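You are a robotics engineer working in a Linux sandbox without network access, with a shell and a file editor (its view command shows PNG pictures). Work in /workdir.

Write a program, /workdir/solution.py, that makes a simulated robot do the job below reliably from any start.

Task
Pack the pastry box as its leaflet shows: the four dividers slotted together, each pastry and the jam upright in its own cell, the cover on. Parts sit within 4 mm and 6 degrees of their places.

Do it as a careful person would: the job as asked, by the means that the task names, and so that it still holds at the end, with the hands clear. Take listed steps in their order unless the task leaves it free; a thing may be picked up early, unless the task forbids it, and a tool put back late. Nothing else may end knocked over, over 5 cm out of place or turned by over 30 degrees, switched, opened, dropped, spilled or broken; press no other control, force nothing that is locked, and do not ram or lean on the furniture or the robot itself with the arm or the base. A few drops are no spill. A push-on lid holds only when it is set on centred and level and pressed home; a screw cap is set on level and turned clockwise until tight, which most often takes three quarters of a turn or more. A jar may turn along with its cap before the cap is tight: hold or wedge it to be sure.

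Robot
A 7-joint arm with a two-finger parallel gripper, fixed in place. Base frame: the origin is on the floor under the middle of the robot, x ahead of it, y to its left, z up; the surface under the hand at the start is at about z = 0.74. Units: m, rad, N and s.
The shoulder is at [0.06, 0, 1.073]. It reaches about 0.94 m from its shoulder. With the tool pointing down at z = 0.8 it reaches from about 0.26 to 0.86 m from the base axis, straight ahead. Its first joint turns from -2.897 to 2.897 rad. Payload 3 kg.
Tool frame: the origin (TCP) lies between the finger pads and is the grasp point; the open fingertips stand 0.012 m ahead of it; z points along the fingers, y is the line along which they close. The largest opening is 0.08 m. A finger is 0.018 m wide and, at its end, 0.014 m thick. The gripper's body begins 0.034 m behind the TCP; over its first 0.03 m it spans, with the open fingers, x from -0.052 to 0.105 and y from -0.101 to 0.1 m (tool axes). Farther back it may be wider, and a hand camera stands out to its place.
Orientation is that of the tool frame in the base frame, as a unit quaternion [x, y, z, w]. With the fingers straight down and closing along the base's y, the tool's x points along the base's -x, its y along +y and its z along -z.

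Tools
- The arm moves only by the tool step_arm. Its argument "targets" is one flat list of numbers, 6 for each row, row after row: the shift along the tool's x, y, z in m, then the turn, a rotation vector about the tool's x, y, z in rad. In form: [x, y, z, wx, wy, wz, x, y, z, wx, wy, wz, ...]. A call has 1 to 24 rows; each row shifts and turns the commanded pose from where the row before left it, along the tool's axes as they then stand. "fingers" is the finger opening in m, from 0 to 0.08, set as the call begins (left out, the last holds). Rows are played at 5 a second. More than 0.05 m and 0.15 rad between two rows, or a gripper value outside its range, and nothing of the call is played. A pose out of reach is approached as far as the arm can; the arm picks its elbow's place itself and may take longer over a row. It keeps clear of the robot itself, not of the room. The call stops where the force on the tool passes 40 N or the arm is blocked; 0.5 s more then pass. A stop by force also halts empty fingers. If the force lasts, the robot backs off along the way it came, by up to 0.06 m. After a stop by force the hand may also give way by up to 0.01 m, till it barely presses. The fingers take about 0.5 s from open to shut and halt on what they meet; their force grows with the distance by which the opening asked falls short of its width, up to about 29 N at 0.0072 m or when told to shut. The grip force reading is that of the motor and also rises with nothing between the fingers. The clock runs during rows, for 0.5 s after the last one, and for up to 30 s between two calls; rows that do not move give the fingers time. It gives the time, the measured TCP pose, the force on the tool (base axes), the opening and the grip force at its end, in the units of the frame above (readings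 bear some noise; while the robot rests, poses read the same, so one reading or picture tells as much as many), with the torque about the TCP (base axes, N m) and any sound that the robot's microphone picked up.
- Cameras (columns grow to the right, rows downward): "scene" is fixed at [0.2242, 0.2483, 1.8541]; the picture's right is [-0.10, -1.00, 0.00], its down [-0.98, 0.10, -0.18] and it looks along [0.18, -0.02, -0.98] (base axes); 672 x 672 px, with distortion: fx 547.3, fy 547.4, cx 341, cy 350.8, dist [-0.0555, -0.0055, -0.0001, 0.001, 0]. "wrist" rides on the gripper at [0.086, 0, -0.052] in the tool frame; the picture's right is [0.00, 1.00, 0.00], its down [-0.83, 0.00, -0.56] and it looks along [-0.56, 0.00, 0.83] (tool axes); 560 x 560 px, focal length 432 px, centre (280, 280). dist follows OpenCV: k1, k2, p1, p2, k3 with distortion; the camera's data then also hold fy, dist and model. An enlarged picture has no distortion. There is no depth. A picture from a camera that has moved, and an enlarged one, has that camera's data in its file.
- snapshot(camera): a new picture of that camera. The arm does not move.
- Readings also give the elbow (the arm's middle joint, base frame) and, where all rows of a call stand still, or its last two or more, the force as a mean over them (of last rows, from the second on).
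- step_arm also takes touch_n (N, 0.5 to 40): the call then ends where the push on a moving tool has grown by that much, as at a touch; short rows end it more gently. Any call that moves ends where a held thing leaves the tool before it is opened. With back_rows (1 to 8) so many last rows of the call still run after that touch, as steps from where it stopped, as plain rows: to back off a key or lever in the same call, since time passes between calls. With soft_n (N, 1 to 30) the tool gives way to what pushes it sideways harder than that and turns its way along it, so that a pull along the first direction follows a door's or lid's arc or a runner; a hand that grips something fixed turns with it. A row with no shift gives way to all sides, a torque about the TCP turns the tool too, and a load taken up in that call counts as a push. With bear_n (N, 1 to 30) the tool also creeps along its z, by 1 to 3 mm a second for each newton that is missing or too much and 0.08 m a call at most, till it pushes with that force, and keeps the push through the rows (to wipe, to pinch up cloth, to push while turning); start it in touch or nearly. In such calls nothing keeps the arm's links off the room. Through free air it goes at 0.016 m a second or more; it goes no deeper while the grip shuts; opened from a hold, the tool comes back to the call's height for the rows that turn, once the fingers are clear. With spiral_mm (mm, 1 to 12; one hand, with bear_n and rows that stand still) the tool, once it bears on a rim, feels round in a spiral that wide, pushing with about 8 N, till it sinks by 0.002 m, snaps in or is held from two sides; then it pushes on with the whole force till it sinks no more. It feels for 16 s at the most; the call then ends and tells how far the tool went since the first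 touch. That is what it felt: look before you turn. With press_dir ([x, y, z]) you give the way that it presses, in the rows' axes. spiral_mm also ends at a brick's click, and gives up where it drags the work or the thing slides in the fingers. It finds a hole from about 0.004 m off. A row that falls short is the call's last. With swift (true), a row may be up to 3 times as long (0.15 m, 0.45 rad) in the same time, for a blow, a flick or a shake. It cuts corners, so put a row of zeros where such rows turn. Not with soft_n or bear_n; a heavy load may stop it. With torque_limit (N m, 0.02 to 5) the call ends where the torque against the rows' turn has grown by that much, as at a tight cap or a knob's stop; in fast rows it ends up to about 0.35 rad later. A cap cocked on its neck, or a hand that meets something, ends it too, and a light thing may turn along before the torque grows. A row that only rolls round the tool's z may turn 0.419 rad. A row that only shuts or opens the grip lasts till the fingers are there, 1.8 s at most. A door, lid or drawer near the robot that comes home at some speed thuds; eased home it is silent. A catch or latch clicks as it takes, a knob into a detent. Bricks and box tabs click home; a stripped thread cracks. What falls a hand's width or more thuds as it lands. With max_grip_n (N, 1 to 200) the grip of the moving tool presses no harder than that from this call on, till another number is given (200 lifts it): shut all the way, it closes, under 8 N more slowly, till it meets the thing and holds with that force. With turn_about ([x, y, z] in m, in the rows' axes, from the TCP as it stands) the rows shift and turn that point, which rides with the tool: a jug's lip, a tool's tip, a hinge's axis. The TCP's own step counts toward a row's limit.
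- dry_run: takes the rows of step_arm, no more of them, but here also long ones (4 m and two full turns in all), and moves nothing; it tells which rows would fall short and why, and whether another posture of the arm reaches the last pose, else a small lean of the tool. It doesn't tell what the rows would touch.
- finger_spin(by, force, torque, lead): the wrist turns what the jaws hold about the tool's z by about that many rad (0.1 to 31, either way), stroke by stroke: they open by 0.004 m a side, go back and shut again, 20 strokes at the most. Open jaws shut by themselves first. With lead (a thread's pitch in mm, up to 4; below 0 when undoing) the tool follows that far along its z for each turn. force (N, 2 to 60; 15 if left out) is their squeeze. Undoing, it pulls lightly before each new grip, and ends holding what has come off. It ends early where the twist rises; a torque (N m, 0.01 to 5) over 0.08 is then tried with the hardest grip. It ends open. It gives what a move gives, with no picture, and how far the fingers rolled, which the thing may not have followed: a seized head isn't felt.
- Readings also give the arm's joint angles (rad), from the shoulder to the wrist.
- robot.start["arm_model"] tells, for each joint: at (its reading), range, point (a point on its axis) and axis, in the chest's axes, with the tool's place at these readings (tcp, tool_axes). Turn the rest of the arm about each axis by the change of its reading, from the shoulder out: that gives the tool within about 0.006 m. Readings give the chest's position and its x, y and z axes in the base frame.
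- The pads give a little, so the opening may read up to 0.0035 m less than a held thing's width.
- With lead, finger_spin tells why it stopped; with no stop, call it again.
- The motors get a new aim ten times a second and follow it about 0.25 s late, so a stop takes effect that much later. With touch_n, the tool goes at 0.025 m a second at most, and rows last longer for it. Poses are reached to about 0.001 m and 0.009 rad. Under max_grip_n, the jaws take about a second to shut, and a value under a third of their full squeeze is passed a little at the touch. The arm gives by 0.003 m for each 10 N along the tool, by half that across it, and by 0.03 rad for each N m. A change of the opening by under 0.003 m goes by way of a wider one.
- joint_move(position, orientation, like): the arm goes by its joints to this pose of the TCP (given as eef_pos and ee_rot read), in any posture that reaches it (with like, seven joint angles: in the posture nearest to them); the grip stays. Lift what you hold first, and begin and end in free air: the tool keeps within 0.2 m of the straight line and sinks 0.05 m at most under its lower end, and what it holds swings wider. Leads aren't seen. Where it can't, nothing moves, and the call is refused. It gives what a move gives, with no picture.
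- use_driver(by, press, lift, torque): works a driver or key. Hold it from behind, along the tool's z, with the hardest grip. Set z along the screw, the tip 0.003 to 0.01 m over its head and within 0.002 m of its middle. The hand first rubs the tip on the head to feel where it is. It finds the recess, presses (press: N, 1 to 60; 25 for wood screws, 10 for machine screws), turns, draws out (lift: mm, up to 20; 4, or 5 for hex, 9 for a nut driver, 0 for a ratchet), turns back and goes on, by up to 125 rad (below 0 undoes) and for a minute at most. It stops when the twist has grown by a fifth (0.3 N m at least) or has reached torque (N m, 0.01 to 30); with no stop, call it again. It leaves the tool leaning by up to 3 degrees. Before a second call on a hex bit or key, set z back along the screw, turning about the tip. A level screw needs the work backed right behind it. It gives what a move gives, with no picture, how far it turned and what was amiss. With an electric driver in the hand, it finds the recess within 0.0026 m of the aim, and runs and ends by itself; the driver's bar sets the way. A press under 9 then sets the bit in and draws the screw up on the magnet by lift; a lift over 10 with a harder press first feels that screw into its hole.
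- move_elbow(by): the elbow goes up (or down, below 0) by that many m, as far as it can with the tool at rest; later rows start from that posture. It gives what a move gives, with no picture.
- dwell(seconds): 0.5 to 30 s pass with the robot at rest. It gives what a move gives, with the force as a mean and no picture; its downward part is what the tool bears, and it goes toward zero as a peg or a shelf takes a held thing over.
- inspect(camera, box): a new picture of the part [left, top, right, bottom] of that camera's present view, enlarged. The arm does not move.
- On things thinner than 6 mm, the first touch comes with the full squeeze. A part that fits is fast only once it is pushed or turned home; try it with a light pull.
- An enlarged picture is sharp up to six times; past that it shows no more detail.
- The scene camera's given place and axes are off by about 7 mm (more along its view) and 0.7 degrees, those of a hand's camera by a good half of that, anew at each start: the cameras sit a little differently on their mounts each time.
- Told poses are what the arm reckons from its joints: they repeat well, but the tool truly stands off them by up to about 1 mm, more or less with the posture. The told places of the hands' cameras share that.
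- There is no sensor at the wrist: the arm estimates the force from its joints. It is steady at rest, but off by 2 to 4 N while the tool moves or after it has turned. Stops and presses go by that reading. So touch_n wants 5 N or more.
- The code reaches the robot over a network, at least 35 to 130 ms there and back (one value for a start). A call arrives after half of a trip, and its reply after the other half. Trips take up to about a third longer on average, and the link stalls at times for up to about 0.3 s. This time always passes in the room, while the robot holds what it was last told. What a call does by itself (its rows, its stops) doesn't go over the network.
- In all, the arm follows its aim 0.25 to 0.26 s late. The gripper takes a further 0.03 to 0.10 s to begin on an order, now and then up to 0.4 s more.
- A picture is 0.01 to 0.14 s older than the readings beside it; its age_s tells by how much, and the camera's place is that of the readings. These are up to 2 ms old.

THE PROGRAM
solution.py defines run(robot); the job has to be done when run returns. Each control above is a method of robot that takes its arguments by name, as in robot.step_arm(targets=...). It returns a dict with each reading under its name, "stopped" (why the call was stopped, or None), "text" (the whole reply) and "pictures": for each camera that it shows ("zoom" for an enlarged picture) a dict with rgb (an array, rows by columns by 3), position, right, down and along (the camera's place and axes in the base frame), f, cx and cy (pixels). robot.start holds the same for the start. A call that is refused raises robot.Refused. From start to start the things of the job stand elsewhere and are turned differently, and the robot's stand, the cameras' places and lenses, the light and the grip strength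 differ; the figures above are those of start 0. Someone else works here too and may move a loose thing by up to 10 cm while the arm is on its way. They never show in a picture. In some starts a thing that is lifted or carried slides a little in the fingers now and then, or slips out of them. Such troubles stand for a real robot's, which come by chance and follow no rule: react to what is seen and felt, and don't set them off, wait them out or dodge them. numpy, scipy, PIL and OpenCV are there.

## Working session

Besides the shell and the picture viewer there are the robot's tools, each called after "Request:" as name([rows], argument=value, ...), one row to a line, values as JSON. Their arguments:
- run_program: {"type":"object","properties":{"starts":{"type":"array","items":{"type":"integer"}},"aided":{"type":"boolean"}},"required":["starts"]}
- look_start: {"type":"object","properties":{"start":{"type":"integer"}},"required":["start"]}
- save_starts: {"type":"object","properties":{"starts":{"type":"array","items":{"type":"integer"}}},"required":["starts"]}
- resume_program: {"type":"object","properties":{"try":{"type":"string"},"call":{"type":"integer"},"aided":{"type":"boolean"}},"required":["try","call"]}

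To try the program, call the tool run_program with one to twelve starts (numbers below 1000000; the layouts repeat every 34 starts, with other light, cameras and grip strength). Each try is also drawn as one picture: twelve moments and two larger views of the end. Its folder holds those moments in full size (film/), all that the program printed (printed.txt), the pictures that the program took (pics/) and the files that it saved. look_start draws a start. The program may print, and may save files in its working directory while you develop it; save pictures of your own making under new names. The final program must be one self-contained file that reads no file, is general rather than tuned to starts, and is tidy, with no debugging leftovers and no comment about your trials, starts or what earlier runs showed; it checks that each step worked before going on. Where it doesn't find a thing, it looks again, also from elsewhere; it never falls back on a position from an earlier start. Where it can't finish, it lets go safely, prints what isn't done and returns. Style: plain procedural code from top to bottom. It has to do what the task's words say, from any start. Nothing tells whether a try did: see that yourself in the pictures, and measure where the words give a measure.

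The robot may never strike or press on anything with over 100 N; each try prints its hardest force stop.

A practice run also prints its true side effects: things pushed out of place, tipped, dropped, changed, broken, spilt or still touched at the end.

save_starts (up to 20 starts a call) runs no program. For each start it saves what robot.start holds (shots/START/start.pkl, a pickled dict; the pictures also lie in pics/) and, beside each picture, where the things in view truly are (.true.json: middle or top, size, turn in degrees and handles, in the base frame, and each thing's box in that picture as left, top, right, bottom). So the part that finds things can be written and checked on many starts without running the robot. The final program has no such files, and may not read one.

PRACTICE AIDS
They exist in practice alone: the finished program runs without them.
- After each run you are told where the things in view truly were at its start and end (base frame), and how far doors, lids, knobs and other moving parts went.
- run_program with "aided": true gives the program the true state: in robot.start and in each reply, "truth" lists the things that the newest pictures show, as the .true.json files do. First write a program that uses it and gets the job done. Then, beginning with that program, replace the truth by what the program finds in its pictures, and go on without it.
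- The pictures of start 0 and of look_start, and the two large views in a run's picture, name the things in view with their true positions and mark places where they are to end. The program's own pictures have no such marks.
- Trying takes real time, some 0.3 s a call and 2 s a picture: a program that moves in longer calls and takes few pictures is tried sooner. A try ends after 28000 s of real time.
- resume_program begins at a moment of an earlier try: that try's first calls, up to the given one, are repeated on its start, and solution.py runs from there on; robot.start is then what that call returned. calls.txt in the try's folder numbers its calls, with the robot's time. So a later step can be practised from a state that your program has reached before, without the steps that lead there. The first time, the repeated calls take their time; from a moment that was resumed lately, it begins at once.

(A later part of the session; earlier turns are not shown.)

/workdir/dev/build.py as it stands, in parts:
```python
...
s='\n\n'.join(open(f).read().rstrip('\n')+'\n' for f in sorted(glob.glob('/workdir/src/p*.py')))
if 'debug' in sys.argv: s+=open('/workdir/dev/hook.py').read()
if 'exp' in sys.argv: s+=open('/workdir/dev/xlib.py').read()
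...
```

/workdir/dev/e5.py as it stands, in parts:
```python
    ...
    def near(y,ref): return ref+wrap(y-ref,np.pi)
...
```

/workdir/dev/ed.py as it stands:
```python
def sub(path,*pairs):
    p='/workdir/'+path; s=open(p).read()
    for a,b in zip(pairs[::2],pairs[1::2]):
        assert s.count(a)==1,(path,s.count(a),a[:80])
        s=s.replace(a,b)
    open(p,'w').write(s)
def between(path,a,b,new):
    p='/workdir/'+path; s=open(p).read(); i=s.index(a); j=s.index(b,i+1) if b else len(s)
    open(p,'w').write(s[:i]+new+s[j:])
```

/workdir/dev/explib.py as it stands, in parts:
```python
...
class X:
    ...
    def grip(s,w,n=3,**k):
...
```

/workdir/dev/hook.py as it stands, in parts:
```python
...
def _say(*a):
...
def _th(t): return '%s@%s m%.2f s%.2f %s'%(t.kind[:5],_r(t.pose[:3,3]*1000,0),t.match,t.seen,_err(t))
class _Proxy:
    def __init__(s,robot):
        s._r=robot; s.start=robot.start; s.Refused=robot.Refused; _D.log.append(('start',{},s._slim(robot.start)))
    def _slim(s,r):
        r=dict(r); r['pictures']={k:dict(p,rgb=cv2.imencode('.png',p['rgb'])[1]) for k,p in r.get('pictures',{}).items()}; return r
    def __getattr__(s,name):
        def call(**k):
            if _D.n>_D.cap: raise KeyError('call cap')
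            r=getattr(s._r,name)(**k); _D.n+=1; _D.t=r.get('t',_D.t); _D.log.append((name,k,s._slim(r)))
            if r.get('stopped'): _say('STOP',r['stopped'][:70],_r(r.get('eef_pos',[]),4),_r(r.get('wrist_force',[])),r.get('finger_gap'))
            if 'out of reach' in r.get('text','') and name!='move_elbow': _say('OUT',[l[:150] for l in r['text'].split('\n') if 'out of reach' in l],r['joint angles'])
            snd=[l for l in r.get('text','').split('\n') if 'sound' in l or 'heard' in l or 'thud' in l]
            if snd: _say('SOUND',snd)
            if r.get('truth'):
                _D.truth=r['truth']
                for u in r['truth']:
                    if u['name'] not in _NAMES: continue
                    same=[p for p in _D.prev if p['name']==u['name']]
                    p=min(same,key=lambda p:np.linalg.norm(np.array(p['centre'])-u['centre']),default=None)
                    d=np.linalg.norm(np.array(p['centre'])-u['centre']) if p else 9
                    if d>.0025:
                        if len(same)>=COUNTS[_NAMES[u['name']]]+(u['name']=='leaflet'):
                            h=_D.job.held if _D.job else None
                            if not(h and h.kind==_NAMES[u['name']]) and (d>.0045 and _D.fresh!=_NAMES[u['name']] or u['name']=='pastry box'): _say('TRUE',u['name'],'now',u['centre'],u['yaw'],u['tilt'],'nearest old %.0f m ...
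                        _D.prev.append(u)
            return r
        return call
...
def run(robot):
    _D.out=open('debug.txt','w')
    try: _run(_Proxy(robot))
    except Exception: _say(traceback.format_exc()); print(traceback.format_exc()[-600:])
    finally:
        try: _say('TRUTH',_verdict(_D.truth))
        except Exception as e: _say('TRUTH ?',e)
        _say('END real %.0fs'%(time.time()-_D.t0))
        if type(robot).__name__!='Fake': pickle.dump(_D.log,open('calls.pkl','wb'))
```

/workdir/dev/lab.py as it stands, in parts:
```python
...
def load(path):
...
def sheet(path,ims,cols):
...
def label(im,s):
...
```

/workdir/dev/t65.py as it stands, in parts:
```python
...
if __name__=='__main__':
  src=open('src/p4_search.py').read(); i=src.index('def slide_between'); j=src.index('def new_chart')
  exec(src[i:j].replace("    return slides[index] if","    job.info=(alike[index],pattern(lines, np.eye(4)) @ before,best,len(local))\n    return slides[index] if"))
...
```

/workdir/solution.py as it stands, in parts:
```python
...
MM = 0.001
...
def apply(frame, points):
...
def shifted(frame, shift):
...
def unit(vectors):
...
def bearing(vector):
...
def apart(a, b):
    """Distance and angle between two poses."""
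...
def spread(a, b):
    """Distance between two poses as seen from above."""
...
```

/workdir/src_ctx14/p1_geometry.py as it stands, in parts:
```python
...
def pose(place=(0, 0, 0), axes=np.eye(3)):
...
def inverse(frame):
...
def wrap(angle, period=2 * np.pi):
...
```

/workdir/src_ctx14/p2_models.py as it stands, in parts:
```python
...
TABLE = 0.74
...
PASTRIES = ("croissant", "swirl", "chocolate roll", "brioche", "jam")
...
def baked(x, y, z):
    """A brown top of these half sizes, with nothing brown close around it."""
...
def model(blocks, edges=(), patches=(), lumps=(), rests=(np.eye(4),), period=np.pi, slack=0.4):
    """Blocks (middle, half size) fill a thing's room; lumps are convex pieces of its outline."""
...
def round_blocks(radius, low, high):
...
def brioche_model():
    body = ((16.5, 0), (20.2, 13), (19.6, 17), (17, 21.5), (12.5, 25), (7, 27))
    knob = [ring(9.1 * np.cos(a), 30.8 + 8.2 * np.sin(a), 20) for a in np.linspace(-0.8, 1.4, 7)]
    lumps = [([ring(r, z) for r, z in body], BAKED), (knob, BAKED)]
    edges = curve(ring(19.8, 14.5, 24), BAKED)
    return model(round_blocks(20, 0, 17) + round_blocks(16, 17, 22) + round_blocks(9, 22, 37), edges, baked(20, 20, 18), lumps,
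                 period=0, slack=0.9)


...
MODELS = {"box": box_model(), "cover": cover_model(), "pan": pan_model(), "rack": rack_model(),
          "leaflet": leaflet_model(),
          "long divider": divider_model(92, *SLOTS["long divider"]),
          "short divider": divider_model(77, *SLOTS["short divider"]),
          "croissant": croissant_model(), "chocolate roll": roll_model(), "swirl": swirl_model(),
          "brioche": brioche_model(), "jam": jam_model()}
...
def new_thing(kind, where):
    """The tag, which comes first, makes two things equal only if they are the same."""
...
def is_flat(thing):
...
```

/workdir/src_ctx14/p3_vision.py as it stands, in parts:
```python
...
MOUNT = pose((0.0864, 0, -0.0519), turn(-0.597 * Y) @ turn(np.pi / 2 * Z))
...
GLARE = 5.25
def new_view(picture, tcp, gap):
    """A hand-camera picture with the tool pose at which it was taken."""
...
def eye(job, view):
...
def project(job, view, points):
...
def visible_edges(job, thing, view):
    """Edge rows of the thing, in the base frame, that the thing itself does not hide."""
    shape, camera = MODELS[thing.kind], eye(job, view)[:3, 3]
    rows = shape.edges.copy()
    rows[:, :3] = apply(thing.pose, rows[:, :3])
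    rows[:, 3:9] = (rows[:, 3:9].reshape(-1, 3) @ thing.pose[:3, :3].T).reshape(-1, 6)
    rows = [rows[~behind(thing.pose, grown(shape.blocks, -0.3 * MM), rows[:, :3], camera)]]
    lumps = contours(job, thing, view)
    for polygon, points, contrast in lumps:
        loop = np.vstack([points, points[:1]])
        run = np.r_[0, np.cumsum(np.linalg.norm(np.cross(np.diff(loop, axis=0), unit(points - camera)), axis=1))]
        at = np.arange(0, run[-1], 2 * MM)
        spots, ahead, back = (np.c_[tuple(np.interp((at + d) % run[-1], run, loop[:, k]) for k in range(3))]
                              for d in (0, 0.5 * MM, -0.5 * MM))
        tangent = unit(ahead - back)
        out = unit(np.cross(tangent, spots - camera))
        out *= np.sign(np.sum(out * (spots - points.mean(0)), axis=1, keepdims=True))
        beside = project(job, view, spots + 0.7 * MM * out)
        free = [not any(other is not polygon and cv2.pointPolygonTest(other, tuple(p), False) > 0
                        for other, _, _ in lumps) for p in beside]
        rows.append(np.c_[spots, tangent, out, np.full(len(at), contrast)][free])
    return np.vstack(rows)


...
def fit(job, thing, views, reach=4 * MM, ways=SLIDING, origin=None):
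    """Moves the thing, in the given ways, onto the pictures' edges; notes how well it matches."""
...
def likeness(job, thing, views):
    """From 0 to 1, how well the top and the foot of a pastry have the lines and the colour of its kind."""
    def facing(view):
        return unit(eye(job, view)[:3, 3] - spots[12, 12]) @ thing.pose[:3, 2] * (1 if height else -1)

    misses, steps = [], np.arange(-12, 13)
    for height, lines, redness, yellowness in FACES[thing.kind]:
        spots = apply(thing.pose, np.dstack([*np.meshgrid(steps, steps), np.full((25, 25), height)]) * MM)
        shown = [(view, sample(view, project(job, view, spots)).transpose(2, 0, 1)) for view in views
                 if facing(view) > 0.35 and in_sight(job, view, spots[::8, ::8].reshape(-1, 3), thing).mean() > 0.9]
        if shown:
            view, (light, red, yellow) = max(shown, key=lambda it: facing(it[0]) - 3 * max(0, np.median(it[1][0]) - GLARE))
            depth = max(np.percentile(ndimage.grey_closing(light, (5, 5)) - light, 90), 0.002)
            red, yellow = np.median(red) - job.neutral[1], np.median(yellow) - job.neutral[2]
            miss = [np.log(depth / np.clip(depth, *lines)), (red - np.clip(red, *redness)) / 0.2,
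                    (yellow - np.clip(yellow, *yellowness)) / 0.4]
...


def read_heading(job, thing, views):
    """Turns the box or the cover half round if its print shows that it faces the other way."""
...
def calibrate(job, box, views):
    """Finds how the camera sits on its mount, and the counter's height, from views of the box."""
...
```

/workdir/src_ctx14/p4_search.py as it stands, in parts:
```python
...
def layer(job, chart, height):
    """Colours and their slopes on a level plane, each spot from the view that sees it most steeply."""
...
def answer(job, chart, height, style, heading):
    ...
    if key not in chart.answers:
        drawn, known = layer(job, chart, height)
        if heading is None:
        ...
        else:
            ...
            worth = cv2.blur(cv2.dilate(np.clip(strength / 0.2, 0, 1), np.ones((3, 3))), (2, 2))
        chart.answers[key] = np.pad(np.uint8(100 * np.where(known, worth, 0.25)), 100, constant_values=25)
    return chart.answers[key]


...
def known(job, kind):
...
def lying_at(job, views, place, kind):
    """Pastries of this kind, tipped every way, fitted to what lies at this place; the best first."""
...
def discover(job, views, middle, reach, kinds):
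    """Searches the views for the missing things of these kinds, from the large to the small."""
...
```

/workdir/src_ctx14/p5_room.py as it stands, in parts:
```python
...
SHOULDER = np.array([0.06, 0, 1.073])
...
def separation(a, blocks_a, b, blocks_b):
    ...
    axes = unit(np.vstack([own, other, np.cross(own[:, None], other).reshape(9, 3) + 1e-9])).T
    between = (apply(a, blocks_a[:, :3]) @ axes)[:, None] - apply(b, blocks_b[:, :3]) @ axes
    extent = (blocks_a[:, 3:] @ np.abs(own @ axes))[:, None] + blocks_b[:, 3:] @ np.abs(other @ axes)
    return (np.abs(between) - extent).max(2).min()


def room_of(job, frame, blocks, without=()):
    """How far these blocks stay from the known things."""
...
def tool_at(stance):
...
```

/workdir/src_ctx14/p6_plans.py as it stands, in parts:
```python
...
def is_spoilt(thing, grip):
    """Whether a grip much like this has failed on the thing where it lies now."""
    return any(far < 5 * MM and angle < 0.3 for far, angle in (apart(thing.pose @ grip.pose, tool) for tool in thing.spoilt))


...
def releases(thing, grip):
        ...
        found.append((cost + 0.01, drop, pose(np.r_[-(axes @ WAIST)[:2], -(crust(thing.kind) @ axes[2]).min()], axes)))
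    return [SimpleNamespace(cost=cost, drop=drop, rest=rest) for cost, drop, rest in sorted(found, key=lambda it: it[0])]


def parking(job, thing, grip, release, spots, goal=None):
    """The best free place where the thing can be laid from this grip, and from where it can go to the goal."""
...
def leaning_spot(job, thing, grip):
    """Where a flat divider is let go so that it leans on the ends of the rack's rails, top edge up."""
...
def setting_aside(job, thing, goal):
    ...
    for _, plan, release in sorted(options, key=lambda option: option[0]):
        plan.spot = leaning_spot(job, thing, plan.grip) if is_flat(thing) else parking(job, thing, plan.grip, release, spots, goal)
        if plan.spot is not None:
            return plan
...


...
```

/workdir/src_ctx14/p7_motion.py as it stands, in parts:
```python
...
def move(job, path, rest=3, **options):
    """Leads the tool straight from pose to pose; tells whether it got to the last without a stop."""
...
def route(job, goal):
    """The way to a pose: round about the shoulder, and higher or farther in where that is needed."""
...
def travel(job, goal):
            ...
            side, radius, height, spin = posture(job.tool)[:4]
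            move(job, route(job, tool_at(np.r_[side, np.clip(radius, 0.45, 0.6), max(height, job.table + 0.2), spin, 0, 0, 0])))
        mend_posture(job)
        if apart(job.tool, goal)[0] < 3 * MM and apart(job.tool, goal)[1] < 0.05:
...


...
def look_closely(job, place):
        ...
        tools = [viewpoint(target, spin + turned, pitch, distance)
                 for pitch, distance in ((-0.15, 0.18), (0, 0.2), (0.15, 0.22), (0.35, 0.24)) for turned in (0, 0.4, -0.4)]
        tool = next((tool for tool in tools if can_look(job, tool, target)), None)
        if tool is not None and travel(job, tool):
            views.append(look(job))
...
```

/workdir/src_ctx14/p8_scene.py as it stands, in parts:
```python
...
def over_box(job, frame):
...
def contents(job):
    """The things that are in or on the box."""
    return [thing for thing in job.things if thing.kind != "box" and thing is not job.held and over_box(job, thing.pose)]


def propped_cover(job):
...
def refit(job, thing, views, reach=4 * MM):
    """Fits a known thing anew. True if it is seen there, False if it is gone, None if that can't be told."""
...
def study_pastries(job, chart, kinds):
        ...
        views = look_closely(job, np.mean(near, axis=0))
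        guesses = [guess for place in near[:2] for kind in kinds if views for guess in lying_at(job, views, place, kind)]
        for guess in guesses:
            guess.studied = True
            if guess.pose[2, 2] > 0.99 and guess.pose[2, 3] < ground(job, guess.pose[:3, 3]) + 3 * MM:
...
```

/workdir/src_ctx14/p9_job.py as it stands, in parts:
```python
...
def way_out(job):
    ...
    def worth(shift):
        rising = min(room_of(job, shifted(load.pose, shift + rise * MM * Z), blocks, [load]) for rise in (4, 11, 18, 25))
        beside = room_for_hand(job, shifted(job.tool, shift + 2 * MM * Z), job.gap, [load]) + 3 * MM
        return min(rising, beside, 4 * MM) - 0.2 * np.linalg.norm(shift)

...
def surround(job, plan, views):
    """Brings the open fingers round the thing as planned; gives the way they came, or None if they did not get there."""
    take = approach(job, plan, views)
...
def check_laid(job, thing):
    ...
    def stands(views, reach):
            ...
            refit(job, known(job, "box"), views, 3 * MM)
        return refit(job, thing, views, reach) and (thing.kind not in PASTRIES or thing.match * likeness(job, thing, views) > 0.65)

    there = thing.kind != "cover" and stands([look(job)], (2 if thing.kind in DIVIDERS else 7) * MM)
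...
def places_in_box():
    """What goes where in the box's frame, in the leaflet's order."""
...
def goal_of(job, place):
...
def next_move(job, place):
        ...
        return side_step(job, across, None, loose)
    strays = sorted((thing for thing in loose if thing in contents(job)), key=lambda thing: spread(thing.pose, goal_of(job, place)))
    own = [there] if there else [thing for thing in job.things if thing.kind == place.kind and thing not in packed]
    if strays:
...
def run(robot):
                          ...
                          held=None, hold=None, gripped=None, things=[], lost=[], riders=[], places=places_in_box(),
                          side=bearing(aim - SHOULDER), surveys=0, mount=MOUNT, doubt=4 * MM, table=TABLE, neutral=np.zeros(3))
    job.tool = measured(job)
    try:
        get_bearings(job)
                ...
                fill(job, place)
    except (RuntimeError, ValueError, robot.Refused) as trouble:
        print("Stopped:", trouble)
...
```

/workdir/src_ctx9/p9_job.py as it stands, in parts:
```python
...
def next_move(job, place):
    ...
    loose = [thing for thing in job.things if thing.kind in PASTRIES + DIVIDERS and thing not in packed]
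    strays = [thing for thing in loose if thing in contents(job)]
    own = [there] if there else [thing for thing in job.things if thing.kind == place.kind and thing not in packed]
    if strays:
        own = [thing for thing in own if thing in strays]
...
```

```bash
cd /workdir && cat > dev/t80.py <<'E'
exec(open('/workdir/dev/ed.py').read())
sub('src/p2_models.py',
'''    return model(round_blocks(20, 0, 17) + round_blocks(16, 17, 22) + round_blocks(9, 22, 37), edges, baked(20, 20, 18), lumps,
                 period=0, slack=0.9)''',
'''    blocks = round_blocks(20, 0, 17) + round_blocks(16, 17, 22) + round_blocks(9, 22, 37)
    return model(blocks, edges, baked(20, 20, 18), lumps, period=0, slack=0.9)''')
sub('src/p3_vision.py',
'''            view, (light, red, yellow) = max(shown, key=lambda it: facing(it[0]) - 3 * max(0, np.median(it[1][0]) - GLARE))
''','''            worth = [facing(view) - 3 * max(0, np.median(maps[0]) - GLARE) for view, maps in shown]
            view, (light, red, yellow) = shown[np.argmax(worth)]
''',
'''        run = np.r_[0, np.cumsum(np.linalg.norm(np.cross(np.diff(loop, axis=0), unit(points - camera)), axis=1))]
        at = np.arange(0, run[-1], 2 * MM)
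        spots, ahead, back = (np.c_[tuple(np.interp((at + d) % run[-1], run, loop[:, k]) for k in range(3))]''',
'''        arc = np.r_[0, np.cumsum(np.linalg.norm(np.cross(np.diff(loop, axis=0), unit(points - camera)), axis=1))]
        at = np.arange(0, arc[-1], 2 * MM)
        spots, ahead, back = (np.c_[tuple(np.interp((at + d) % arc[-1], arc, loop[:, k]) for k in range(3))]''')
sub('src/p4_search.py','drawn, known = layer(','drawn, shown = layer(','np.where(known, worth, 0.25)','np.where(shown, worth, 0.25)')
sub('src/p5_room.py','    between = (apply(','    offsets = (apply(','np.abs(between)','np.abs(offsets)')
sub('src/p6_plans.py',
'''    return any(far < 5 * MM and angle < 0.3 for far, angle in (apart(thing.pose @ grip.pose, tool) for tool in thing.spoilt))
''','''    differences = (apart(thing.pose @ grip.pose, tool) for tool in thing.spoilt)
    return any(far < 5 * MM and angle < 0.3 for far, angle in differences)
''',
'''    return [SimpleNamespace(cost=cost, drop=drop, rest=rest) for cost, drop, rest in sorted(found, key=lambda it: it[0])]
''','''    found.sort(key=lambda it: it[0])
    return [SimpleNamespace(cost=cost, drop=drop, rest=rest) for cost, drop, rest in found]
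''',
'''        plan.spot = leaning_spot(job, thing, plan.grip) if is_flat(thing) else parking(job, thing, plan.grip, release, spots, goal)
''','''        plan.spot = (leaning_spot(job, thing, plan.grip) if is_flat(thing)
                     else parking(job, thing, plan.grip, release, spots, goal))
''')
sub('src/p7_motion.py',
'''            move(job, route(job, tool_at(np.r_[side, np.clip(radius, 0.45, 0.6), max(height, job.table + 0.2), spin, 0, 0, 0])))
''','''            easy = np.r_[side, np.clip(radius, 0.45, 0.6), max(height, job.table + 0.2), spin, 0, 0, 0]
            move(job, route(job, tool_at(easy)))
''',
'''                 for pitch, distance in ((-0.15, 0.18), (0, 0.2), (0.15, 0.22), (0.35, 0.24)) for turned in (0, 0.4, -0.4)]
''','''                 for pitch, distance in ((-0.15, 0.18), (0, 0.2), (0.15, 0.22), (0.35, 0.24))
                 for turned in (0, 0.4, -0.4)]
''')
sub('src/p8_scene.py',
'''    return [thing for thing in job.things if thing.kind != "box" and thing is not job.held and over_box(job, thing.pose)]
''','''    return [thing for thing in job.things
            if thing.kind != "box" and thing is not job.held and over_box(job, thing.pose)]
''',
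'''        guesses = [guess for place in near[:2] for kind in kinds if views for guess in lying_at(job, views, place, kind)]
''','''        guesses = [guess for place in near[:2] for kind in kinds if views
                   for guess in lying_at(job, views, place, kind)]
''')
sub('src/p9_job.py',
'''        rising = min(room_of(job, shifted(load.pose, shift + rise * MM * Z), blocks, [load]) for rise in (4, 11, 18, 25))
''','''        rising = min(room_of(job, shifted(load.pose, shift + rise * MM * Z), blocks, [load])
                     for rise in (4, 11, 18, 25))
''',
'''"""Brings the open fingers round the thing as planned; gives the way they came, or None if they did not get there."""''',
'''"""Brings the open fingers round the thing as planned; gives the way they came, or None if that failed."""''',
'''        return refit(job, thing, views, reach) and (thing.kind not in PASTRIES or thing.match * likeness(job, thing, views) > 0.65)
''','''        return (refit(job, thing, views, reach)
                and (thing.kind not in PASTRIES or thing.match * likeness(job, thing, views) > 0.65))
''',
'''    strays = sorted((thing for thing in loose if thing in contents(job)), key=lambda thing: spread(thing.pose, goal_of(job, place)))
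''','''    strays = [thing for thing in loose if thing in contents(job)]
    strays.sort(key=lambda thing: spread(thing.pose, goal_of(job, place)))
''',
'''                          side=bearing(aim - SHOULDER), surveys=0, mount=MOUNT, doubt=4 * MM, table=TABLE, neutral=np.zeros(3))
''','''                          side=bearing(aim - SHOULDER), surveys=0,
                          mount=MOUNT, doubt=4 * MM, table=TABLE, neutral=np.zeros(3))
''',
'except (RuntimeError, ValueError, robot.Refused) as trouble:','except Exception as trouble:')
sub('dev/hook.py',"raise KeyError('call cap')","raise _Cap('call cap')","class _Proxy:","class _Cap(BaseException): pass\nimport builtins\ndef print(*a,**k):\n    if a and a[0]=='Stopped:': _say(traceback.format_exc())\n    builtins.print(*a,**k)\nclass _Proxy:","except Exception: _say(traceback.format_exc()); print(","except (Exception,_Cap): _say(traceback.format_exc()); print(")
E
python dev/t80.py && python dev/build.py && grep -c '.\{121,\}' solution.py; python dev/unused.py; cp solution.py solution_clean1.py
```

```text
2226 lines
0
unused func run
unused field tag 351
```

Request:
run_program(starts=[6800,6803,6806,6807,6811,6813,6817,6820,6823,6825,6828,6832], aided=false)

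```text
start 6800: the program ran to its end; ended at 693 s after 371 calls; force stops 0; side effects: none; picture: runs/034_start6800/film.png
truly, at the start (base frame, m): pastry box middle [0.475, 0.412, 0.752], turned -45.0 degrees; long divider middle [0.289, 0.581, 0.752], turned -45.0 degrees; short divider middle [0.336, 0.619, 0.752], turned -45.0 degrees; long divider middle [0.315, 0.598, 0.752], turned -45.0 degrees; short divider middle [0.357, 0.64, 0.752], turned -45.0 degrees; mini chocolate roll middle [0.48, 0.045, 0.755], turned 37.0 degrees; mini cinnamon swirl middle [0.385, 0.275, 0.755], turned 16.0 degrees; mini croissant middle [0.34, 0.211, 0.756], turned -3.0 degrees; mini brioche middle [0.834, 0.157, 0.759], turned 75.0 degrees; mini jam pot middle [0.677, -0.013, 0.761], turned -83.0 degrees; mini brioche middle [0.595, 0.1, 0.761], turned 8.0 degrees; mini croissant middle [0.594, 0.218, 0.757], turned -6.0 degrees; mini cinnamon swirl middle [0.54, -0.026, 0.755], turned -25.0 degrees; mini chocolate roll middle [0.776, 0.207, 0.755], turned -155.0 degrees; box cover middle [0.15, 0.5, 0.779], turned 154.0 degrees; pastry pan middle [0.617, 0.14, 0.753], turned -45.0 degrees
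truly, at the end (base frame, m): box cover middle [0.474, 0.413, 0.782], turned -45.0 degrees; leaflet middle [0.627, 0.608, 0.873], turned -54.0 degrees; pastry pan middle [0.617, 0.14, 0.753], turned -45.0 degrees
The box is packed.

start 6803: the program ran to its end; ended at 820 s after 421 calls; force stops 0; side effects: none; picture: runs/034_start6803/film.png
truly, at the start (base frame, m): pastry box middle [0.407, 0.383, 0.752], turned -47.0 degrees; long divider middle [0.251, 0.566, 0.75], turned -47.0 degrees; short divider middle [0.336, 0.619, 0.752], turned -45.0 degrees; long divider middle [0.315, 0.598, 0.752], turned -45.0 degrees; short divider middle [0.357, 0.64, 0.752], turned -45.0 degrees; mini chocolate roll middle [0.67, -0.015, 0.755], turned 105.0 degrees; mini cinnamon swirl middle [0.565, 0.318, 0.755], turned -7.0 degrees; mini croissant middle [0.821, 0.286, 0.756], turned 143.0 degrees; mini brioche middle [0.719, 0.165, 0.761], turned -118.0 degrees; mini jam pot middle [0.593, 0.226, 0.762], turned 102.0 degrees; mini brioche middle [0.768, 0.061, 0.759], turned -112.0 degrees; mini croissant middle [0.587, -0.056, 0.756], turned -86.0 degrees; mini cinnamon swirl middle [0.377, 0.189, 0.755], turned -75.0 degrees; mini chocolate roll middle [0.53, 0.456, 0.755], turned 28.0 degrees; box cover middle [0.153, 0.483, 0.779], turned -37.0 degrees; feed shelf middle [0.03, 0.638, 0.75], turned 45.0 degrees
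truly, at the end (base frame, m): pastry box middle [0.407, 0.383, 0.752], turned -47.0 degrees; box cover middle [0.407, 0.383, 0.782], turned -47.0 degrees; leaflet middle [0.67, 0.544, 0.873], turned -44.0 degrees; pastry pan middle [0.616, 0.14, 0.753], turned -45.0 degrees
The box is packed.

start 6806: the program ran to its end; ended at 776 s after 402 calls; force stops 0; side effects: none; picture: runs/034_start6806/film.png
truly, at the start (base frame, m): pastry box middle [0.391, 0.476, 0.752], turned 29.0 degrees; long divider middle [0.262, 0.678, 0.752], turned -45.0 degrees; short divider middle [0.301, 0.725, 0.752], turned -45.0 degrees; long divider middle [0.279, 0.704, 0.752], turned -45.0 degrees; short divider middle [0.322, 0.746, 0.752], turned -45.0 degrees; mini chocolate roll middle [0.477, 0.243, 0.757], turned -38.0 degrees; mini cinnamon swirl middle [0.554, 0.305, 0.756], turned 53.0 degrees; mini croissant middle [0.64, 0.292, 0.757], turned -12.0 degrees; mini brioche middle [0.355, 0.252, 0.759], turned 159.0 degrees; mini jam pot middle [0.725, 0.189, 0.761], turned -47.0 degrees; mini brioche middle [0.548, 0.051, 0.759], turned -109.0 degrees; mini croissant middle [0.437, 0.161, 0.756], turned 73.0 degrees; mini cinnamon swirl middle [0.699, 0.393, 0.755], turned -84.0 degrees; mini chocolate roll middle [0.603, 0.176, 0.757], turned -36.0 degrees; box cover middle [0.121, 0.594, 0.779], turned -148.0 degrees; pastry pan middle [0.581, 0.246, 0.753], turned -45.0 degrees
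truly, at the end (base frame, m): pastry box middle [0.391, 0.476, 0.752], turned 29.0 degrees; box cover middle [0.391, 0.477, 0.782], turned 29.0 degrees; leaflet middle [0.575, 0.719, 0.873], turned -55.0 degrees; pastry pan middle [0.581, 0.246, 0.753], turned -45.0 degrees
The box is packed.

start 6807: the program ran to its end; ended at 998 s after 501 calls; force stops 0; side effects: none; picture: runs/034_start6807/film.png
truly, at the start (base frame, m): pastry box middle [0.401, 0.339, 0.752], turned -129.0 degrees; long divider middle [0.293, 0.647, 0.752], turned -45.0 degrees; short divider middle [0.336, 0.689, 0.752], turned -45.0 degrees; long divider middle [0.315, 0.668, 0.752], turned -45.0 degrees; short divider middle [0.357, 0.711, 0.752], turned -45.0 degrees; mini chocolate roll middle [0.436, 0.167, 0.755], turned 87.0 degrees; mini cinnamon swirl middle [0.404, 0.548, 0.755], turned -147.0 degrees; mini croissant middle [0.741, 0.303, 0.756], turned 101.0 degrees; mini brioche middle [0.622, 0.123, 0.761], turned 96.0 degrees; mini jam pot middle [0.685, 0.076, 0.761], turned -26.0 degrees; mini brioche middle [0.579, 0.42, 0.759], turned 36.0 degrees; mini croissant middle [0.563, 0.031, 0.756], turned 114.0 degrees; mini cinnamon swirl middle [0.683, 0.167, 0.756], turned 134.0 degrees; mini chocolate roll middle [0.507, 0.496, 0.755], turned 151.0 degrees; box cover middle [0.186, 0.524, 0.779], turned -90.0 degrees; feed shelf middle [0.03, 0.709, 0.75], turned 45.0 degrees
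truly, at the end (base frame, m): box cover middle [0.401, 0.34, 0.782], turned -129.0 degrees; pastry pan middle [0.617, 0.211, 0.753], turned -45.0 degrees; leaflet middle [0.659, 0.626, 0.873], turned -54.0 degrees
The box is packed.

start 6811: the program ran to its end; ended at 818 s after 423 calls; force stops 0; side effects: none; picture: runs/034_start6811/film.png
truly, at the start (base frame, m): pastry box middle [0.26, 0.585, 0.752], turned -146.0 degrees; long divider middle [0.152, 0.788, 0.752], turned -45.0 degrees; short divider middle [0.194, 0.831, 0.752], turned -45.0 degrees; long divider middle [0.173, 0.81, 0.752], turned -45.0 degrees; short divider middle [0.216, 0.852, 0.752], turned -45.0 degrees; mini chocolate roll middle [0.452, 0.546, 0.755], turned -73.0 degrees; mini cinnamon swirl middle [0.715, 0.417, 0.755], turned 50.0 degrees; mini croissant middle [0.505, 0.169, 0.756], turned -140.0 degrees; mini brioche middle [0.453, 0.272, 0.761], turned -15.0 degrees; mini jam pot middle [0.607, 0.272, 0.761], turned 8.0 degrees; mini brioche middle [0.526, 0.301, 0.761], turned -65.0 degrees; mini croissant middle [0.621, 0.431, 0.756], turned -34.0 degrees; mini cinnamon swirl middle [0.384, 0.197, 0.755], turned -7.0 degrees; mini chocolate roll middle [0.58, 0.355, 0.757], turned -37.0 degrees; box cover middle [-0.005, 0.723, 0.779], turned -155.0 degrees; pastry pan middle [0.475, 0.352, 0.753], turned -45.0 degrees
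truly, at the end (base frame, m): pastry box middle [0.26, 0.585, 0.752], turned -146.0 degrees; box cover middle [0.26, 0.586, 0.782], turned -147.0 degrees; leaflet middle [0.558, 0.698, 0.873], turned -44.0 degrees; pastry pan middle [0.475, 0.352, 0.753], turned -45.0 degrees
The box is packed.

start 6813: the program ran to its end; ended at 1072 s after 553 calls; force stops 0; side effects: none; picture: runs/034_start6813/film.png
truly, at the start (base frame, m): pastry box middle [0.52, 0.364, 0.752], turned -33.0 degrees; long divider middle [0.335, 0.576, 0.75], turned -46.0 degrees; short divider middle [0.407, 0.619, 0.752], turned -45.0 degrees; long divider middle [0.37, 0.613, 0.752], turned -45.0 degrees; short divider middle [0.428, 0.64, 0.752], turned -45.0 degrees; mini chocolate roll middle [0.646, 0.086, 0.757], turned -54.0 degrees; mini cinnamon swirl middle [0.323, 0.323, 0.755], turned 105.0 degrees; mini croissant middle [0.866, 0.251, 0.756], turned 133.0 degrees; mini brioche middle [0.519, 0.075, 0.759], turned 177.0 degrees; mini jam pot middle [0.788, 0.161, 0.762], turned -155.0 degrees; mini brioche middle [0.672, 0.155, 0.761], turned -51.0 degrees; mini croissant middle [0.458, 0.204, 0.756], turned -34.0 degrees; mini cinnamon swirl middle [0.914, 0.183, 0.755], turned 43.0 degrees; mini chocolate roll middle [0.726, 0.244, 0.757], turned 148.0 degrees; box cover middle [0.236, 0.499, 0.779], turned -59.0 degrees; pastry pan middle [0.687, 0.14, 0.753], turned -45.0 degrees
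truly, at the end (base frame, m): pastry box middle [0.522, 0.367, 0.752], turned -33.0 degrees; box cover middle [0.523, 0.367, 0.782], turned -33.0 degrees; leaflet middle [0.719, 0.561, 0.873], turned -47.0 degrees; pastry pan middle [0.687, 0.14, 0.753], turned -45.0 degrees
The box is packed.

start 6817: the program ran to its end; ended at 716 s after 381 calls; force stops 0; side effects: none; picture: runs/034_start6817/film.png
truly, at the start (base frame, m): pastry box middle [0.57, 0.477, 0.752], turned -20.0 degrees; long divider middle [0.4, 0.682, 0.752], turned -45.0 degrees; short divider middle [0.442, 0.725, 0.752], turned -45.0 degrees; long divider middle [0.421, 0.704, 0.752], turned -45.0 degrees; short divider middle [0.463, 0.746, 0.752], turned -45.0 degrees; mini chocolate roll middle [0.618, 0.243, 0.757], turned -38.0 degrees; mini cinnamon swirl middle [0.433, 0.372, 0.755], turned 36.0 degrees; mini croissant middle [0.725, 0.351, 0.757], turned -41.0 degrees; mini brioche middle [0.713, 0.249, 0.761], turned -35.0 degrees; mini jam pot middle [0.698, 0.045, 0.761], turned 113.0 degrees; mini brioche middle [0.615, 0.118, 0.759], turned 114.0 degrees; mini croissant middle [0.869, 0.337, 0.756], turned 40.0 degrees; mini cinnamon swirl middle [0.818, 0.138, 0.755], turned -157.0 degrees; mini chocolate roll middle [0.513, 0.232, 0.755], turned 31.0 degrees; box cover middle [0.274, 0.591, 0.779], turned 115.0 degrees
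truly, at the end (base frame, m): pastry box middle [0.571, 0.477, 0.752], turned -20.0 degrees; box cover middle [0.572, 0.477, 0.782], turned -20.0 degrees; leaflet middle [0.833, 0.586, 0.873], turned -44.0 degrees; pastry pan middle [0.723, 0.246, 0.753], turned -45.0 degrees
The box is packed.

start 6820: the program ran to its end; ended at 907 s after 479 calls; force stops 0; side effects: none; picture: runs/034_start6820/film.png
truly, at the start (base frame, m): pastry box middle [0.266, 0.462, 0.752], turned -152.0 degrees; long divider middle [0.169, 0.701, 0.752], turned -45.0 degrees; short divider middle [0.194, 0.76, 0.752], turned -45.0 degrees; long divider middle [0.173, 0.739, 0.752], turned -45.0 degrees; short divider middle [0.216, 0.781, 0.752], turned -45.0 degrees; mini chocolate roll middle [0.438, 0.216, 0.757], turned -69.0 degrees; mini cinnamon swirl middle [0.46, 0.086, 0.755], turned -83.0 degrees; mini croissant middle [0.436, 0.541, 0.756], turned 63.0 degrees; mini brioche middle [0.288, 0.233, 0.759], turned -80.0 degrees; mini jam pot middle [0.379, 0.14, 0.761], turned -3.0 degrees; mini brioche middle [0.65, 0.356, 0.759], turned 26.0 degrees; mini croissant middle [0.552, 0.129, 0.756], turned 77.0 degrees; mini cinnamon swirl middle [0.678, 0.442, 0.755], turned 156.0 degrees; mini chocolate roll middle [0.517, 0.342, 0.757], turned -143.0 degrees; box cover middle [0.048, 0.639, 0.779], turned 137.0 degrees
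truly, at the end (base frame, m): pastry box middle [0.267, 0.463, 0.752], turned -152.0 degrees; box cover middle [0.267, 0.464, 0.782], turned -152.0 degrees; pastry pan middle [0.475, 0.281, 0.753], turned -45.0 degrees; leaflet middle [0.45, 0.756, 0.873], turned -47.0 degrees
The box is packed.

start 6823: the program ran to its end; ended at 915 s after 475 calls; force stops 0; side effects: none; picture: runs/034_start6823/film.png
truly, at the start (base frame, m): pastry box middle [0.396, 0.359, 0.752], turned -146.0 degrees; long divider middle [0.271, 0.623, 0.742], turned -40.0 degrees; short divider middle [0.371, 0.654, 0.752], turned -45.0 degrees; long divider middle [0.315, 0.667, 0.752], turned -48.0 degrees; short divider middle [0.392, 0.675, 0.752], turned -45.0 degrees; mini chocolate roll middle [0.617, -0.021, 0.755], turned -22.0 degrees; mini cinnamon swirl middle [0.601, 0.226, 0.756], turned -54.0 degrees; mini croissant middle [0.449, 0.146, 0.756], turned 93.0 degrees; mini brioche middle [0.673, 0.421, 0.759], turned -2.0 degrees; mini jam pot middle [0.709, 0.121, 0.762], turned 156.0 degrees; mini brioche middle [0.742, 0.302, 0.759], turned -60.0 degrees; mini croissant middle [0.537, 0.166, 0.757], turned -51.0 degrees; mini cinnamon swirl middle [0.539, 0.449, 0.755], turned -139.0 degrees; mini chocolate roll middle [0.88, 0.258, 0.755], turned 174.0 degrees; box cover middle [0.171, 0.502, 0.779], turned -45.0 degrees; pastry pan middle [0.652, 0.175, 0.753], turned -45.0 degrees
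truly, at the end (base frame, m): box cover middle [0.395, 0.359, 0.782], turned -145.0 degrees; pastry pan middle [0.652, 0.175, 0.753], turned -45.0 degrees; leaflet middle [0.702, 0.595, 0.873], turned -45.0 degrees
The box is packed.

start 6825: the program ran to its end; ended at 977 s after 491 calls; force stops 0; side effects: none; picture: runs/034_start6825/film.png
truly, at the start (base frame, m): pastry box middle [0.519, 0.485, 0.752], turned 55.0 degrees; long divider middle [0.33, 0.651, 0.75], turned -46.0 degrees; short divider middle [0.407, 0.689, 0.752], turned -45.0 degrees; long divider middle [0.385, 0.668, 0.752], turned -45.0 degrees; short divider middle [0.428, 0.711, 0.752], turned -45.0 degrees; mini chocolate roll middle [0.526, 0.136, 0.755], turned 54.0 degrees; mini cinnamon swirl middle [0.554, 0.302, 0.755], turned 41.0 degrees; mini croissant middle [0.391, 0.339, 0.756], turned 154.0 degrees; mini brioche middle [0.64, 0.127, 0.761], turned 75.0 degrees; mini jam pot middle [0.893, 0.239, 0.761], turned -55.0 degrees; mini brioche middle [0.795, 0.227, 0.761], turned 139.0 degrees; mini croissant middle [0.455, 0.286, 0.756], turned 24.0 degrees; mini cinnamon swirl middle [0.687, 0.211, 0.756], turned 5.0 degrees; mini chocolate roll middle [0.689, 0.017, 0.755], turned 15.0 degrees; box cover middle [0.252, 0.549, 0.779], turned -41.0 degrees; feed shelf middle [0.1, 0.709, 0.75], turned 45.0 degrees
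truly, at the end (base frame, m): pastry box middle [0.519, 0.487, 0.752], turned 55.0 degrees; box cover middle [0.519, 0.489, 0.782], turned 55.0 degrees; leaflet middle [0.805, 0.539, 0.873], turned -42.0 degrees; pastry pan middle [0.687, 0.211, 0.753], turned -45.0 degrees
The box is packed.

start 6828: the program ran to its end; ended at 729 s after 381 calls; force stops 0; side effects: none; picture: runs/034_start6828/film.png
truly, at the start (base frame, m): pastry box middle [0.474, 0.424, 0.752], turned -40.0 degrees; long divider middle [0.299, 0.679, 0.75], turned -46.0 degrees; short divider middle [0.371, 0.725, 0.752], turned -45.0 degrees; long divider middle [0.35, 0.704, 0.752], turned -45.0 degrees; short divider middle [0.392, 0.746, 0.752], turned -45.0 degrees; mini chocolate roll middle [0.386, 0.282, 0.755], turned -115.0 degrees; mini cinnamon swirl middle [0.714, 0.208, 0.756], turned -101.0 degrees; mini croissant middle [0.784, 0.155, 0.756], turned 178.0 degrees; mini brioche middle [0.7, 0.059, 0.759], turned 107.0 degrees; mini jam pot middle [0.63, 0.196, 0.762], turned 18.0 degrees; mini brioche middle [0.801, 0.33, 0.759], turned -164.0 degrees; mini croissant middle [0.706, 0.3, 0.757], turned -51.0 degrees; mini cinnamon swirl middle [0.46, 0.217, 0.755], turned 94.0 degrees; mini chocolate roll middle [0.561, 0.101, 0.755], turned 37.0 degrees; box cover middle [0.188, 0.601, 0.779], turned -124.0 degrees; pastry pan middle [0.652, 0.246, 0.753], turned -45.0 degrees
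truly, at the end (base frame, m): pastry box middle [0.475, 0.424, 0.752], turned -40.0 degrees; box cover middle [0.475, 0.423, 0.782], turned -40.0 degrees; leaflet middle [0.695, 0.637, 0.873], turned -48.0 degrees; pastry pan middle [0.652, 0.246, 0.753], turned -45.0 degrees
The box is packed.

start 6832: the program ran to its end; ended at 800 s after 433 calls; force stops 0; side effects: none; picture: runs/034_start6832/film.png
truly, at the start (base frame, m): pastry box middle [0.537, 0.281, 0.752], turned 66.0 degrees; long divider middle [0.4, 0.541, 0.752], turned -45.0 degrees; short divider middle [0.442, 0.583, 0.752], turned -45.0 degrees; long divider middle [0.421, 0.562, 0.752], turned -45.0 degrees; short divider middle [0.463, 0.605, 0.752], turned -45.0 degrees; mini chocolate roll middle [0.907, 0.163, 0.755], turned -4.0 degrees; mini cinnamon swirl middle [0.603, 0.095, 0.756], turned -66.0 degrees; mini croissant middle [0.659, 0.163, 0.757], turned 174.0 degrees; mini brioche middle [0.624, -0.037, 0.759], turned 102.0 degrees; mini jam pot middle [0.791, -0.031, 0.761], turned 160.0 degrees; mini brioche middle [0.762, 0.07, 0.761], turned 14.0 degrees; mini croissant middle [0.86, 0.225, 0.756], turned -48.0 degrees; mini cinnamon swirl middle [0.72, -0.007, 0.756], turned -47.0 degrees; mini chocolate roll middle [0.66, 0.048, 0.757], turned -84.0 degrees; box cover middle [0.342, 0.409, 0.779], turned 46.0 degrees; pastry pan middle [0.723, 0.105, 0.753], turned -45.0 degrees
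truly, at the end (base frame, m): pastry box middle [0.537, 0.281, 0.752], turned 66.0 degrees; box cover middle [0.536, 0.281, 0.782], turned 67.0 degrees; pastry pan middle [0.723, 0.105, 0.753], turned -45.0 degrees; leaflet middle [0.756, 0.505, 0.873], turned -43.0 degrees
The box is packed.
```

```bash
cd /workdir; cat dev/t66.py; cat dev/t67.py; cat dev/mont.py; ls runs/034_start6800; ls runs/034_start6800/pics | tail -8; tail -30 runs/034_start6800/calls.txt | cut -c1-150
```

```text
exec(open('/workdir/dev/lab.py').read())
import json
def pic_views(d):
    V={}
    for f in sorted(glob.glob(rundir(d)+'/pics/*_wrist.png')):
        j=json.load(open(f[:-3]+'json')); j['rgb']=cv2.imread(f)[:,:,::-1]; j.setdefault('f',j.get('fx'))
        told=np.array([j[k] for k in('right','down','along')]).T
        R=told@MOUNT[:3,:3].T
        v=new_view(j,np.array(j['position'])-R@np.array([.0863,0,-.051]),.08); v.rgb=j['rgb']; V[int(os.path.basename(f)[:3])]=v
    return V
if __name__=='__main__':
    V=pic_views('026_start142'); K=sorted(V)[1:14]
    job=SimpleNamespace(mount=MOUNT.copy(),things=[],doubt=.004,table=.74,held=None,lost=[],neutral=np.median([V[k].usual for k in K[:5]],axis=0))
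    box=new_thing('box',pose((.391,.476,.74),turn(np.radians(29)*Z))); print(calibrate(job,box,[V[k] for k in K]),job.table); job.doubt=.001
    job.things=[box]; P=places_in_box()
    T=[new_thing(p.kind,box.pose@p.pose) for p in P[:-1]]; job.things+=T
    for ks in ([407,410],[415],[419],[433,436],[456,459],[469,472],[492,495],[504,508]):
        vs=[V[k] for k in ks]; refit(job,box,vs,14*MM); refit(job,box,vs,4*MM); out=[]
        for p,t in zip(P[4:],T[4:]):
            r=refit(job,t,vs,6*MM); l=inverse(box.pose@p.pose)@t.pose
            if t.kind in('chocolate roll','croissant'): out.append('%s[%.1f %.1f %.1f m%.2f]'%(t.kind[:3],l[0,3]*1e3,l[1,3]*1e3,np.degrees(wrap(bearing(l[:3,0]),np.pi)),t.match))
        print(ks,box.pose[:2,3],'%.1f'%np.degrees(bearing(box.pose[:3,0])),*out)
    sheet('view/a.png',[draw(job,V[k],[],crop=(T[6].pose[:3,3]+.02*Z,.06),size=300) for k in (277,283,286,290,294,296,407,410,415,419,425,429)],6)
exec(open('/workdir/dev/lab.py').read())
def scene_at(d,a,b):
    """job with the true things as of calls a..b, and the views of those calls"""
    V=views_of(d,lambda i:i<40 or a<=i<=b); job,_,T=job_of(d,V); job.table=job.box.pose[2,3]
    W=[V[k] for k in sorted(V) if k>=a]; U=[]
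    for v in W[::-1]+[V[k] for k in sorted(V) if k<40]:
        for t in v.truth or []:
            if t['name'] not in NAMES or (v.n<40 and NAMES[t['name']] not in LARGE): continue
            same=[u for u in U if u['name']==t['name']]
            if len(same)<COUNTS[NAMES[t['name']]] and not any(np.linalg.norm(np.array(t['centre'])-u['centre'])<.02 for u in same): U.append(t)
    job.things=true_things(U); job.truth=U
    for t in job.things: t.pose=shifted(t.pose,(job.table-.74)*Z)
    return job,{v.n:v for v in W}
if __name__=='__main__':
  for d,a,b,kind,c in (('025_start35',390,440,'brioche',(.493,.362)),('025_start10',583,640,'chocolate roll',(.362,.519))):
    job,V=scene_at(d,a,b); t=min((t for t in job.things if t.kind==kind),key=lambda t:np.hypot(*(t.pose[:2,3]-c))); job.things.remove(t)
    K=sorted(V); print(d,[(k,'%.2f'%(eye(job,V[k])[2,3]-.74),int(near_picture(job,V[k],t))) for k in K])
    chart=new_chart(job,[V[k] for k in K[:2]],c,.25); S=pastry_spots(job,chart)
    print([(round(s.score,2),round(spread(s.pose,t.pose)*1000)) for s in S[:8]])
    for ks in (K[:2],K[2:6]):
        vs=[V[k] for k in ks]
        print([(round(g.match,2),round(g.seen,2),err(g,t)) for g in upright_at(job,vs,t.pose[:3,3]+(.004,.003,0),kind)], 'true',judge(job,new_thing(kind,t.pose),vs,2*MM).match,likeness(job,t,vs),filling(job,t,vs))
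import sys, cv2, numpy as np
# usage: mont.py out cols size files...
out, cols, size = sys.argv[1], int(sys.argv[2]), int(sys.argv[3])
ims=[]
for f in sys.argv[4:]:
    im=cv2.imread(f)
    s=size/max(im.shape[:2])
    im=cv2.resize(im,None,fx=s,fy=s,interpolation=cv2.INTER_AREA if s<1 else cv2.INTER_CUBIC)
    c=np.zeros((size,size,3),np.uint8); c[:im.shape[0],:im.shape[1]]=im[:size,:size]
    cv2.putText(c,'/'.join(f.split('/')[-3:]).replace('pics/','').replace('.png',''),(4,14),0,0.45,(255,255,0),1)
    ims.append(c)
while len(ims)%cols: ims.append(np.zeros_like(ims[0]))
cv2.imwrite(out,np.vstack([np.hstack(ims[i:i+cols]) for i in range(0,len(ims),cols)]))
calls.txt
film
film.png
pics
printed.txt
solution.py
393_wrist.json
393_wrist.png
395_wrist.json
395_wrist.png
405_wrist.json
405_wrist.png
414_wrist.json
414_wrist.png
342 639.1 s snapshot
343 640.6 s step_arm
344 643.5 s step_arm
345 643.5 s snapshot
346 649.0 s step_arm
347 651.6 s step_arm
348 651.7 s snapshot
349 653.8 s step_arm
350 657.4 s step_arm
351 657.4 s snapshot
352 660.1 s step_arm
353 660.2 s snapshot
354 661.6 s step_arm
355 662.8 s step_arm
356 666.8 s step_arm
357 668.1 s step_arm
358 668.9 s step_arm
359 670.5 s step_arm
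360 676.2 s step_arm
361 678.1 s step_arm
362 678.2 s snapshot
363 680.5 s step_arm
364 681.9 s step_arm
365 685.1 s step_arm
366 686.1 s step_arm
367 687.3 s step_arm
368 688.9 s step_arm
369 690.4 s step_arm
370 693.0 s step_arm
371 693.1 s snapshot
```

```bash
cd /workdir && cat > dev/verify.py <<'E'
exec(open('/workdir/dev/lab.py').read())
import json
def pic(f):
    j=json.load(open(f[:-3]+'json')); j['rgb']=cv2.imread(f)[:,:,::-1]; j.setdefault('f',j.get('fx'))
    R=np.array([j[k] for k in('right','down','along')]).T@MOUNT[:3,:3].T
    v=new_view(j,np.array(j['position'])-R@np.array([.0863,0,-.051]),.08); v.rgb=j['rgb']; v.n=os.path.basename(f)[:3]; return v
ims=[]
for d in sorted(sum([glob.glob('/workdir/runs/%s*'%a) for a in sys.argv[1:]],[])):
    F=sorted(glob.glob(d+'/pics/*_wrist.png'),key=lambda f:int(os.path.basename(f).split('_')[0])); first=[pic(f) for f in F[1:14]]
    job=SimpleNamespace(mount=MOUNT.copy(),things=[],doubt=.004,table=.74,held=None,lost=[],neutral=np.median([v.usual for v in first[:5]],axis=0))
    mid=np.mean([(lambda e:e[:3,3]+e[:3,2]*(.75-e[2,3])/e[2,2])(eye(job,v)) for v in first[6:10]],axis=0)
    discover(job,first[:6],mid,.25,['box']); box=known(job,'box'); calibrate(job,box,first); job.doubt=.001; read_heading(job,box,first[5:])
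    P=places_in_box()[:-1]; good=[]
    for f in F[::-1][:30]:
        v=pic(f); b=fit(job,new_thing('box',box.pose),[v],12*MM); job.things=[b]
        if b.match>.5 and b.seen>.6 and eye(job,v)[2,3]>.93 and np.linalg.norm(project(job,v,(b.pose[:3,3]+.02*Z)[None])[0]-280)<25: good.append(v)
        elif good and len(good)<2: good=[]
        job.things=[]
        if len(good)==2: break
    if len(good)<2: print(os.path.basename(d),'no views'); continue
    job.things=[box]; fit(job,box,good,12*MM); T=[new_thing(p.kind,box.pose@p.pose) for p in P]; job.things+=T
    fit(job,box,good,3*MM); out=[]
    for _ in range(2):
        for p,t in zip(P,T): fit(job,t,good,(5 if t.kind in PASTRIES else 2)*MM)
    for p,t in zip(P,T):
        l=inverse(box.pose@p.pose)@t.pose; per=MODELS[t.kind].period
        out.append((np.linalg.norm(l[:2,3])/MM,abs(np.degrees(wrap(bearing(l[:3,0]),per))) if per else 0,t.match,t.kind))
    w=[max(out,key=lambda o:o[0]),max(out,key=lambda o:o[1]),min(out,key=lambda o:o[2])]
    print(os.path.basename(d),[v.n for v in good],'worst %.1f mm (%s), %.1f deg (%s), match %.2f (%s)'%(w[0][0],w[0][3],w[1][1],w[1][3],w[2][2],w[2][3]),flush=True)
    v=max(good,key=lambda v:-eye(job,v)[2,2]); xs,ys=np.meshgrid(np.arange(-110,110,.55),np.arange(95,-95,-.55))
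    px=project(job,v,apply(box.pose,np.dstack([xs,ys,xs*0+23])*MM)).astype(np.float32)
    ims.append(label(cv2.remap(np.ascontiguousarray(v.rgb[:,:,::-1]),px,None,cv2.INTER_CUBIC),os.path.basename(d)))
sheet('/workdir/view/a.png',ims,4)
E
timeout 560 python dev/verify.py 034
```

```text
034_start6800 ['390', '387'] worst 1.5 mm (short divider), 1.8 deg (croissant), match 0.78 (swirl)
034_start6803 ['438', '434'] worst 1.4 mm (croissant), 1.3 deg (chocolate roll), match 0.74 (long divider)
034_start6806 ['415', '412'] worst 1.3 mm (short divider), 1.0 deg (chocolate roll), match 0.74 (swirl)
034_start6807 ['520', '517'] worst 1.5 mm (long divider), 1.2 deg (croissant), match 0.74 (swirl)
034_start6811 ['444', '441'] worst 2.7 mm (jam), 1.0 deg (croissant), match 0.73 (swirl)Traceback (most recent call last):
  File "/workdir/dev/verify.py", line 12, in <module>
    discover(job,first[:6],mid,.25,['box']); box=known(job,'box'); calibrate(job,box,first); job.doubt=.001; read_heading(job,box,first[5:])
                                                                   ~~~~~~~~~^^^^^^^^^^^^^^^
  File "/workdir/src/p3_vision.py", line 260, in calibrate
    twins = [fit(job, new_thing("box", box.pose), [view], 14 * MM) for view in views]
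                                       ^^^^^^^^
AttributeError: 'NoneType' object has no attribute 'pose'
```

```bash
cd /workdir && python - <<'E'
exec(open('/workdir/dev/ed.py').read())
sub('dev/verify.py',"for v in first[6:10]],axis=0)","for v in [pic(F[-1])]],axis=0)","discover(job,first[:6],mid,.25,['box'])","discover(job,first[:5],mid,.25,['box'])")
E
timeout 560 python dev/verify.py 034
```

```text
034_start6800 ['390', '387'] worst 1.5 mm (short divider), 1.9 deg (croissant), match 0.78 (swirl)
034_start6803 ['438', '434'] worst 1.5 mm (croissant), 1.4 deg (chocolate roll), match 0.75 (long divider)
034_start6806 ['415', '412'] worst 1.2 mm (short divider), 0.9 deg (chocolate roll), match 0.74 (swirl)
034_start6807 ['520', '517'] worst 1.5 mm (long divider), 1.2 deg (croissant), match 0.74 (swirl)
034_start6811 ['444', '441'] worst 2.7 mm (jam), 1.1 deg (croissant), match 0.73 (swirl)Traceback (most recent call last):
  File "/workdir/dev/verify.py", line 12, in <module>
    discover(job,first[:5],mid,.25,['box']); box=known(job,'box'); calibrate(job,box,first); job.doubt=.001; read_heading(job,box,first[5:])
                                                                   ~~~~~~~~~^^^^^^^^^^^^^^^
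  File "/workdir/src/p3_vision.py", line 260, in calibrate
    twins = [fit(job, new_thing("box", box.pose), [view], 14 * MM) for view in views]
                                       ^^^^^^^^
AttributeError: 'NoneType' object has no attribute 'pose'
```

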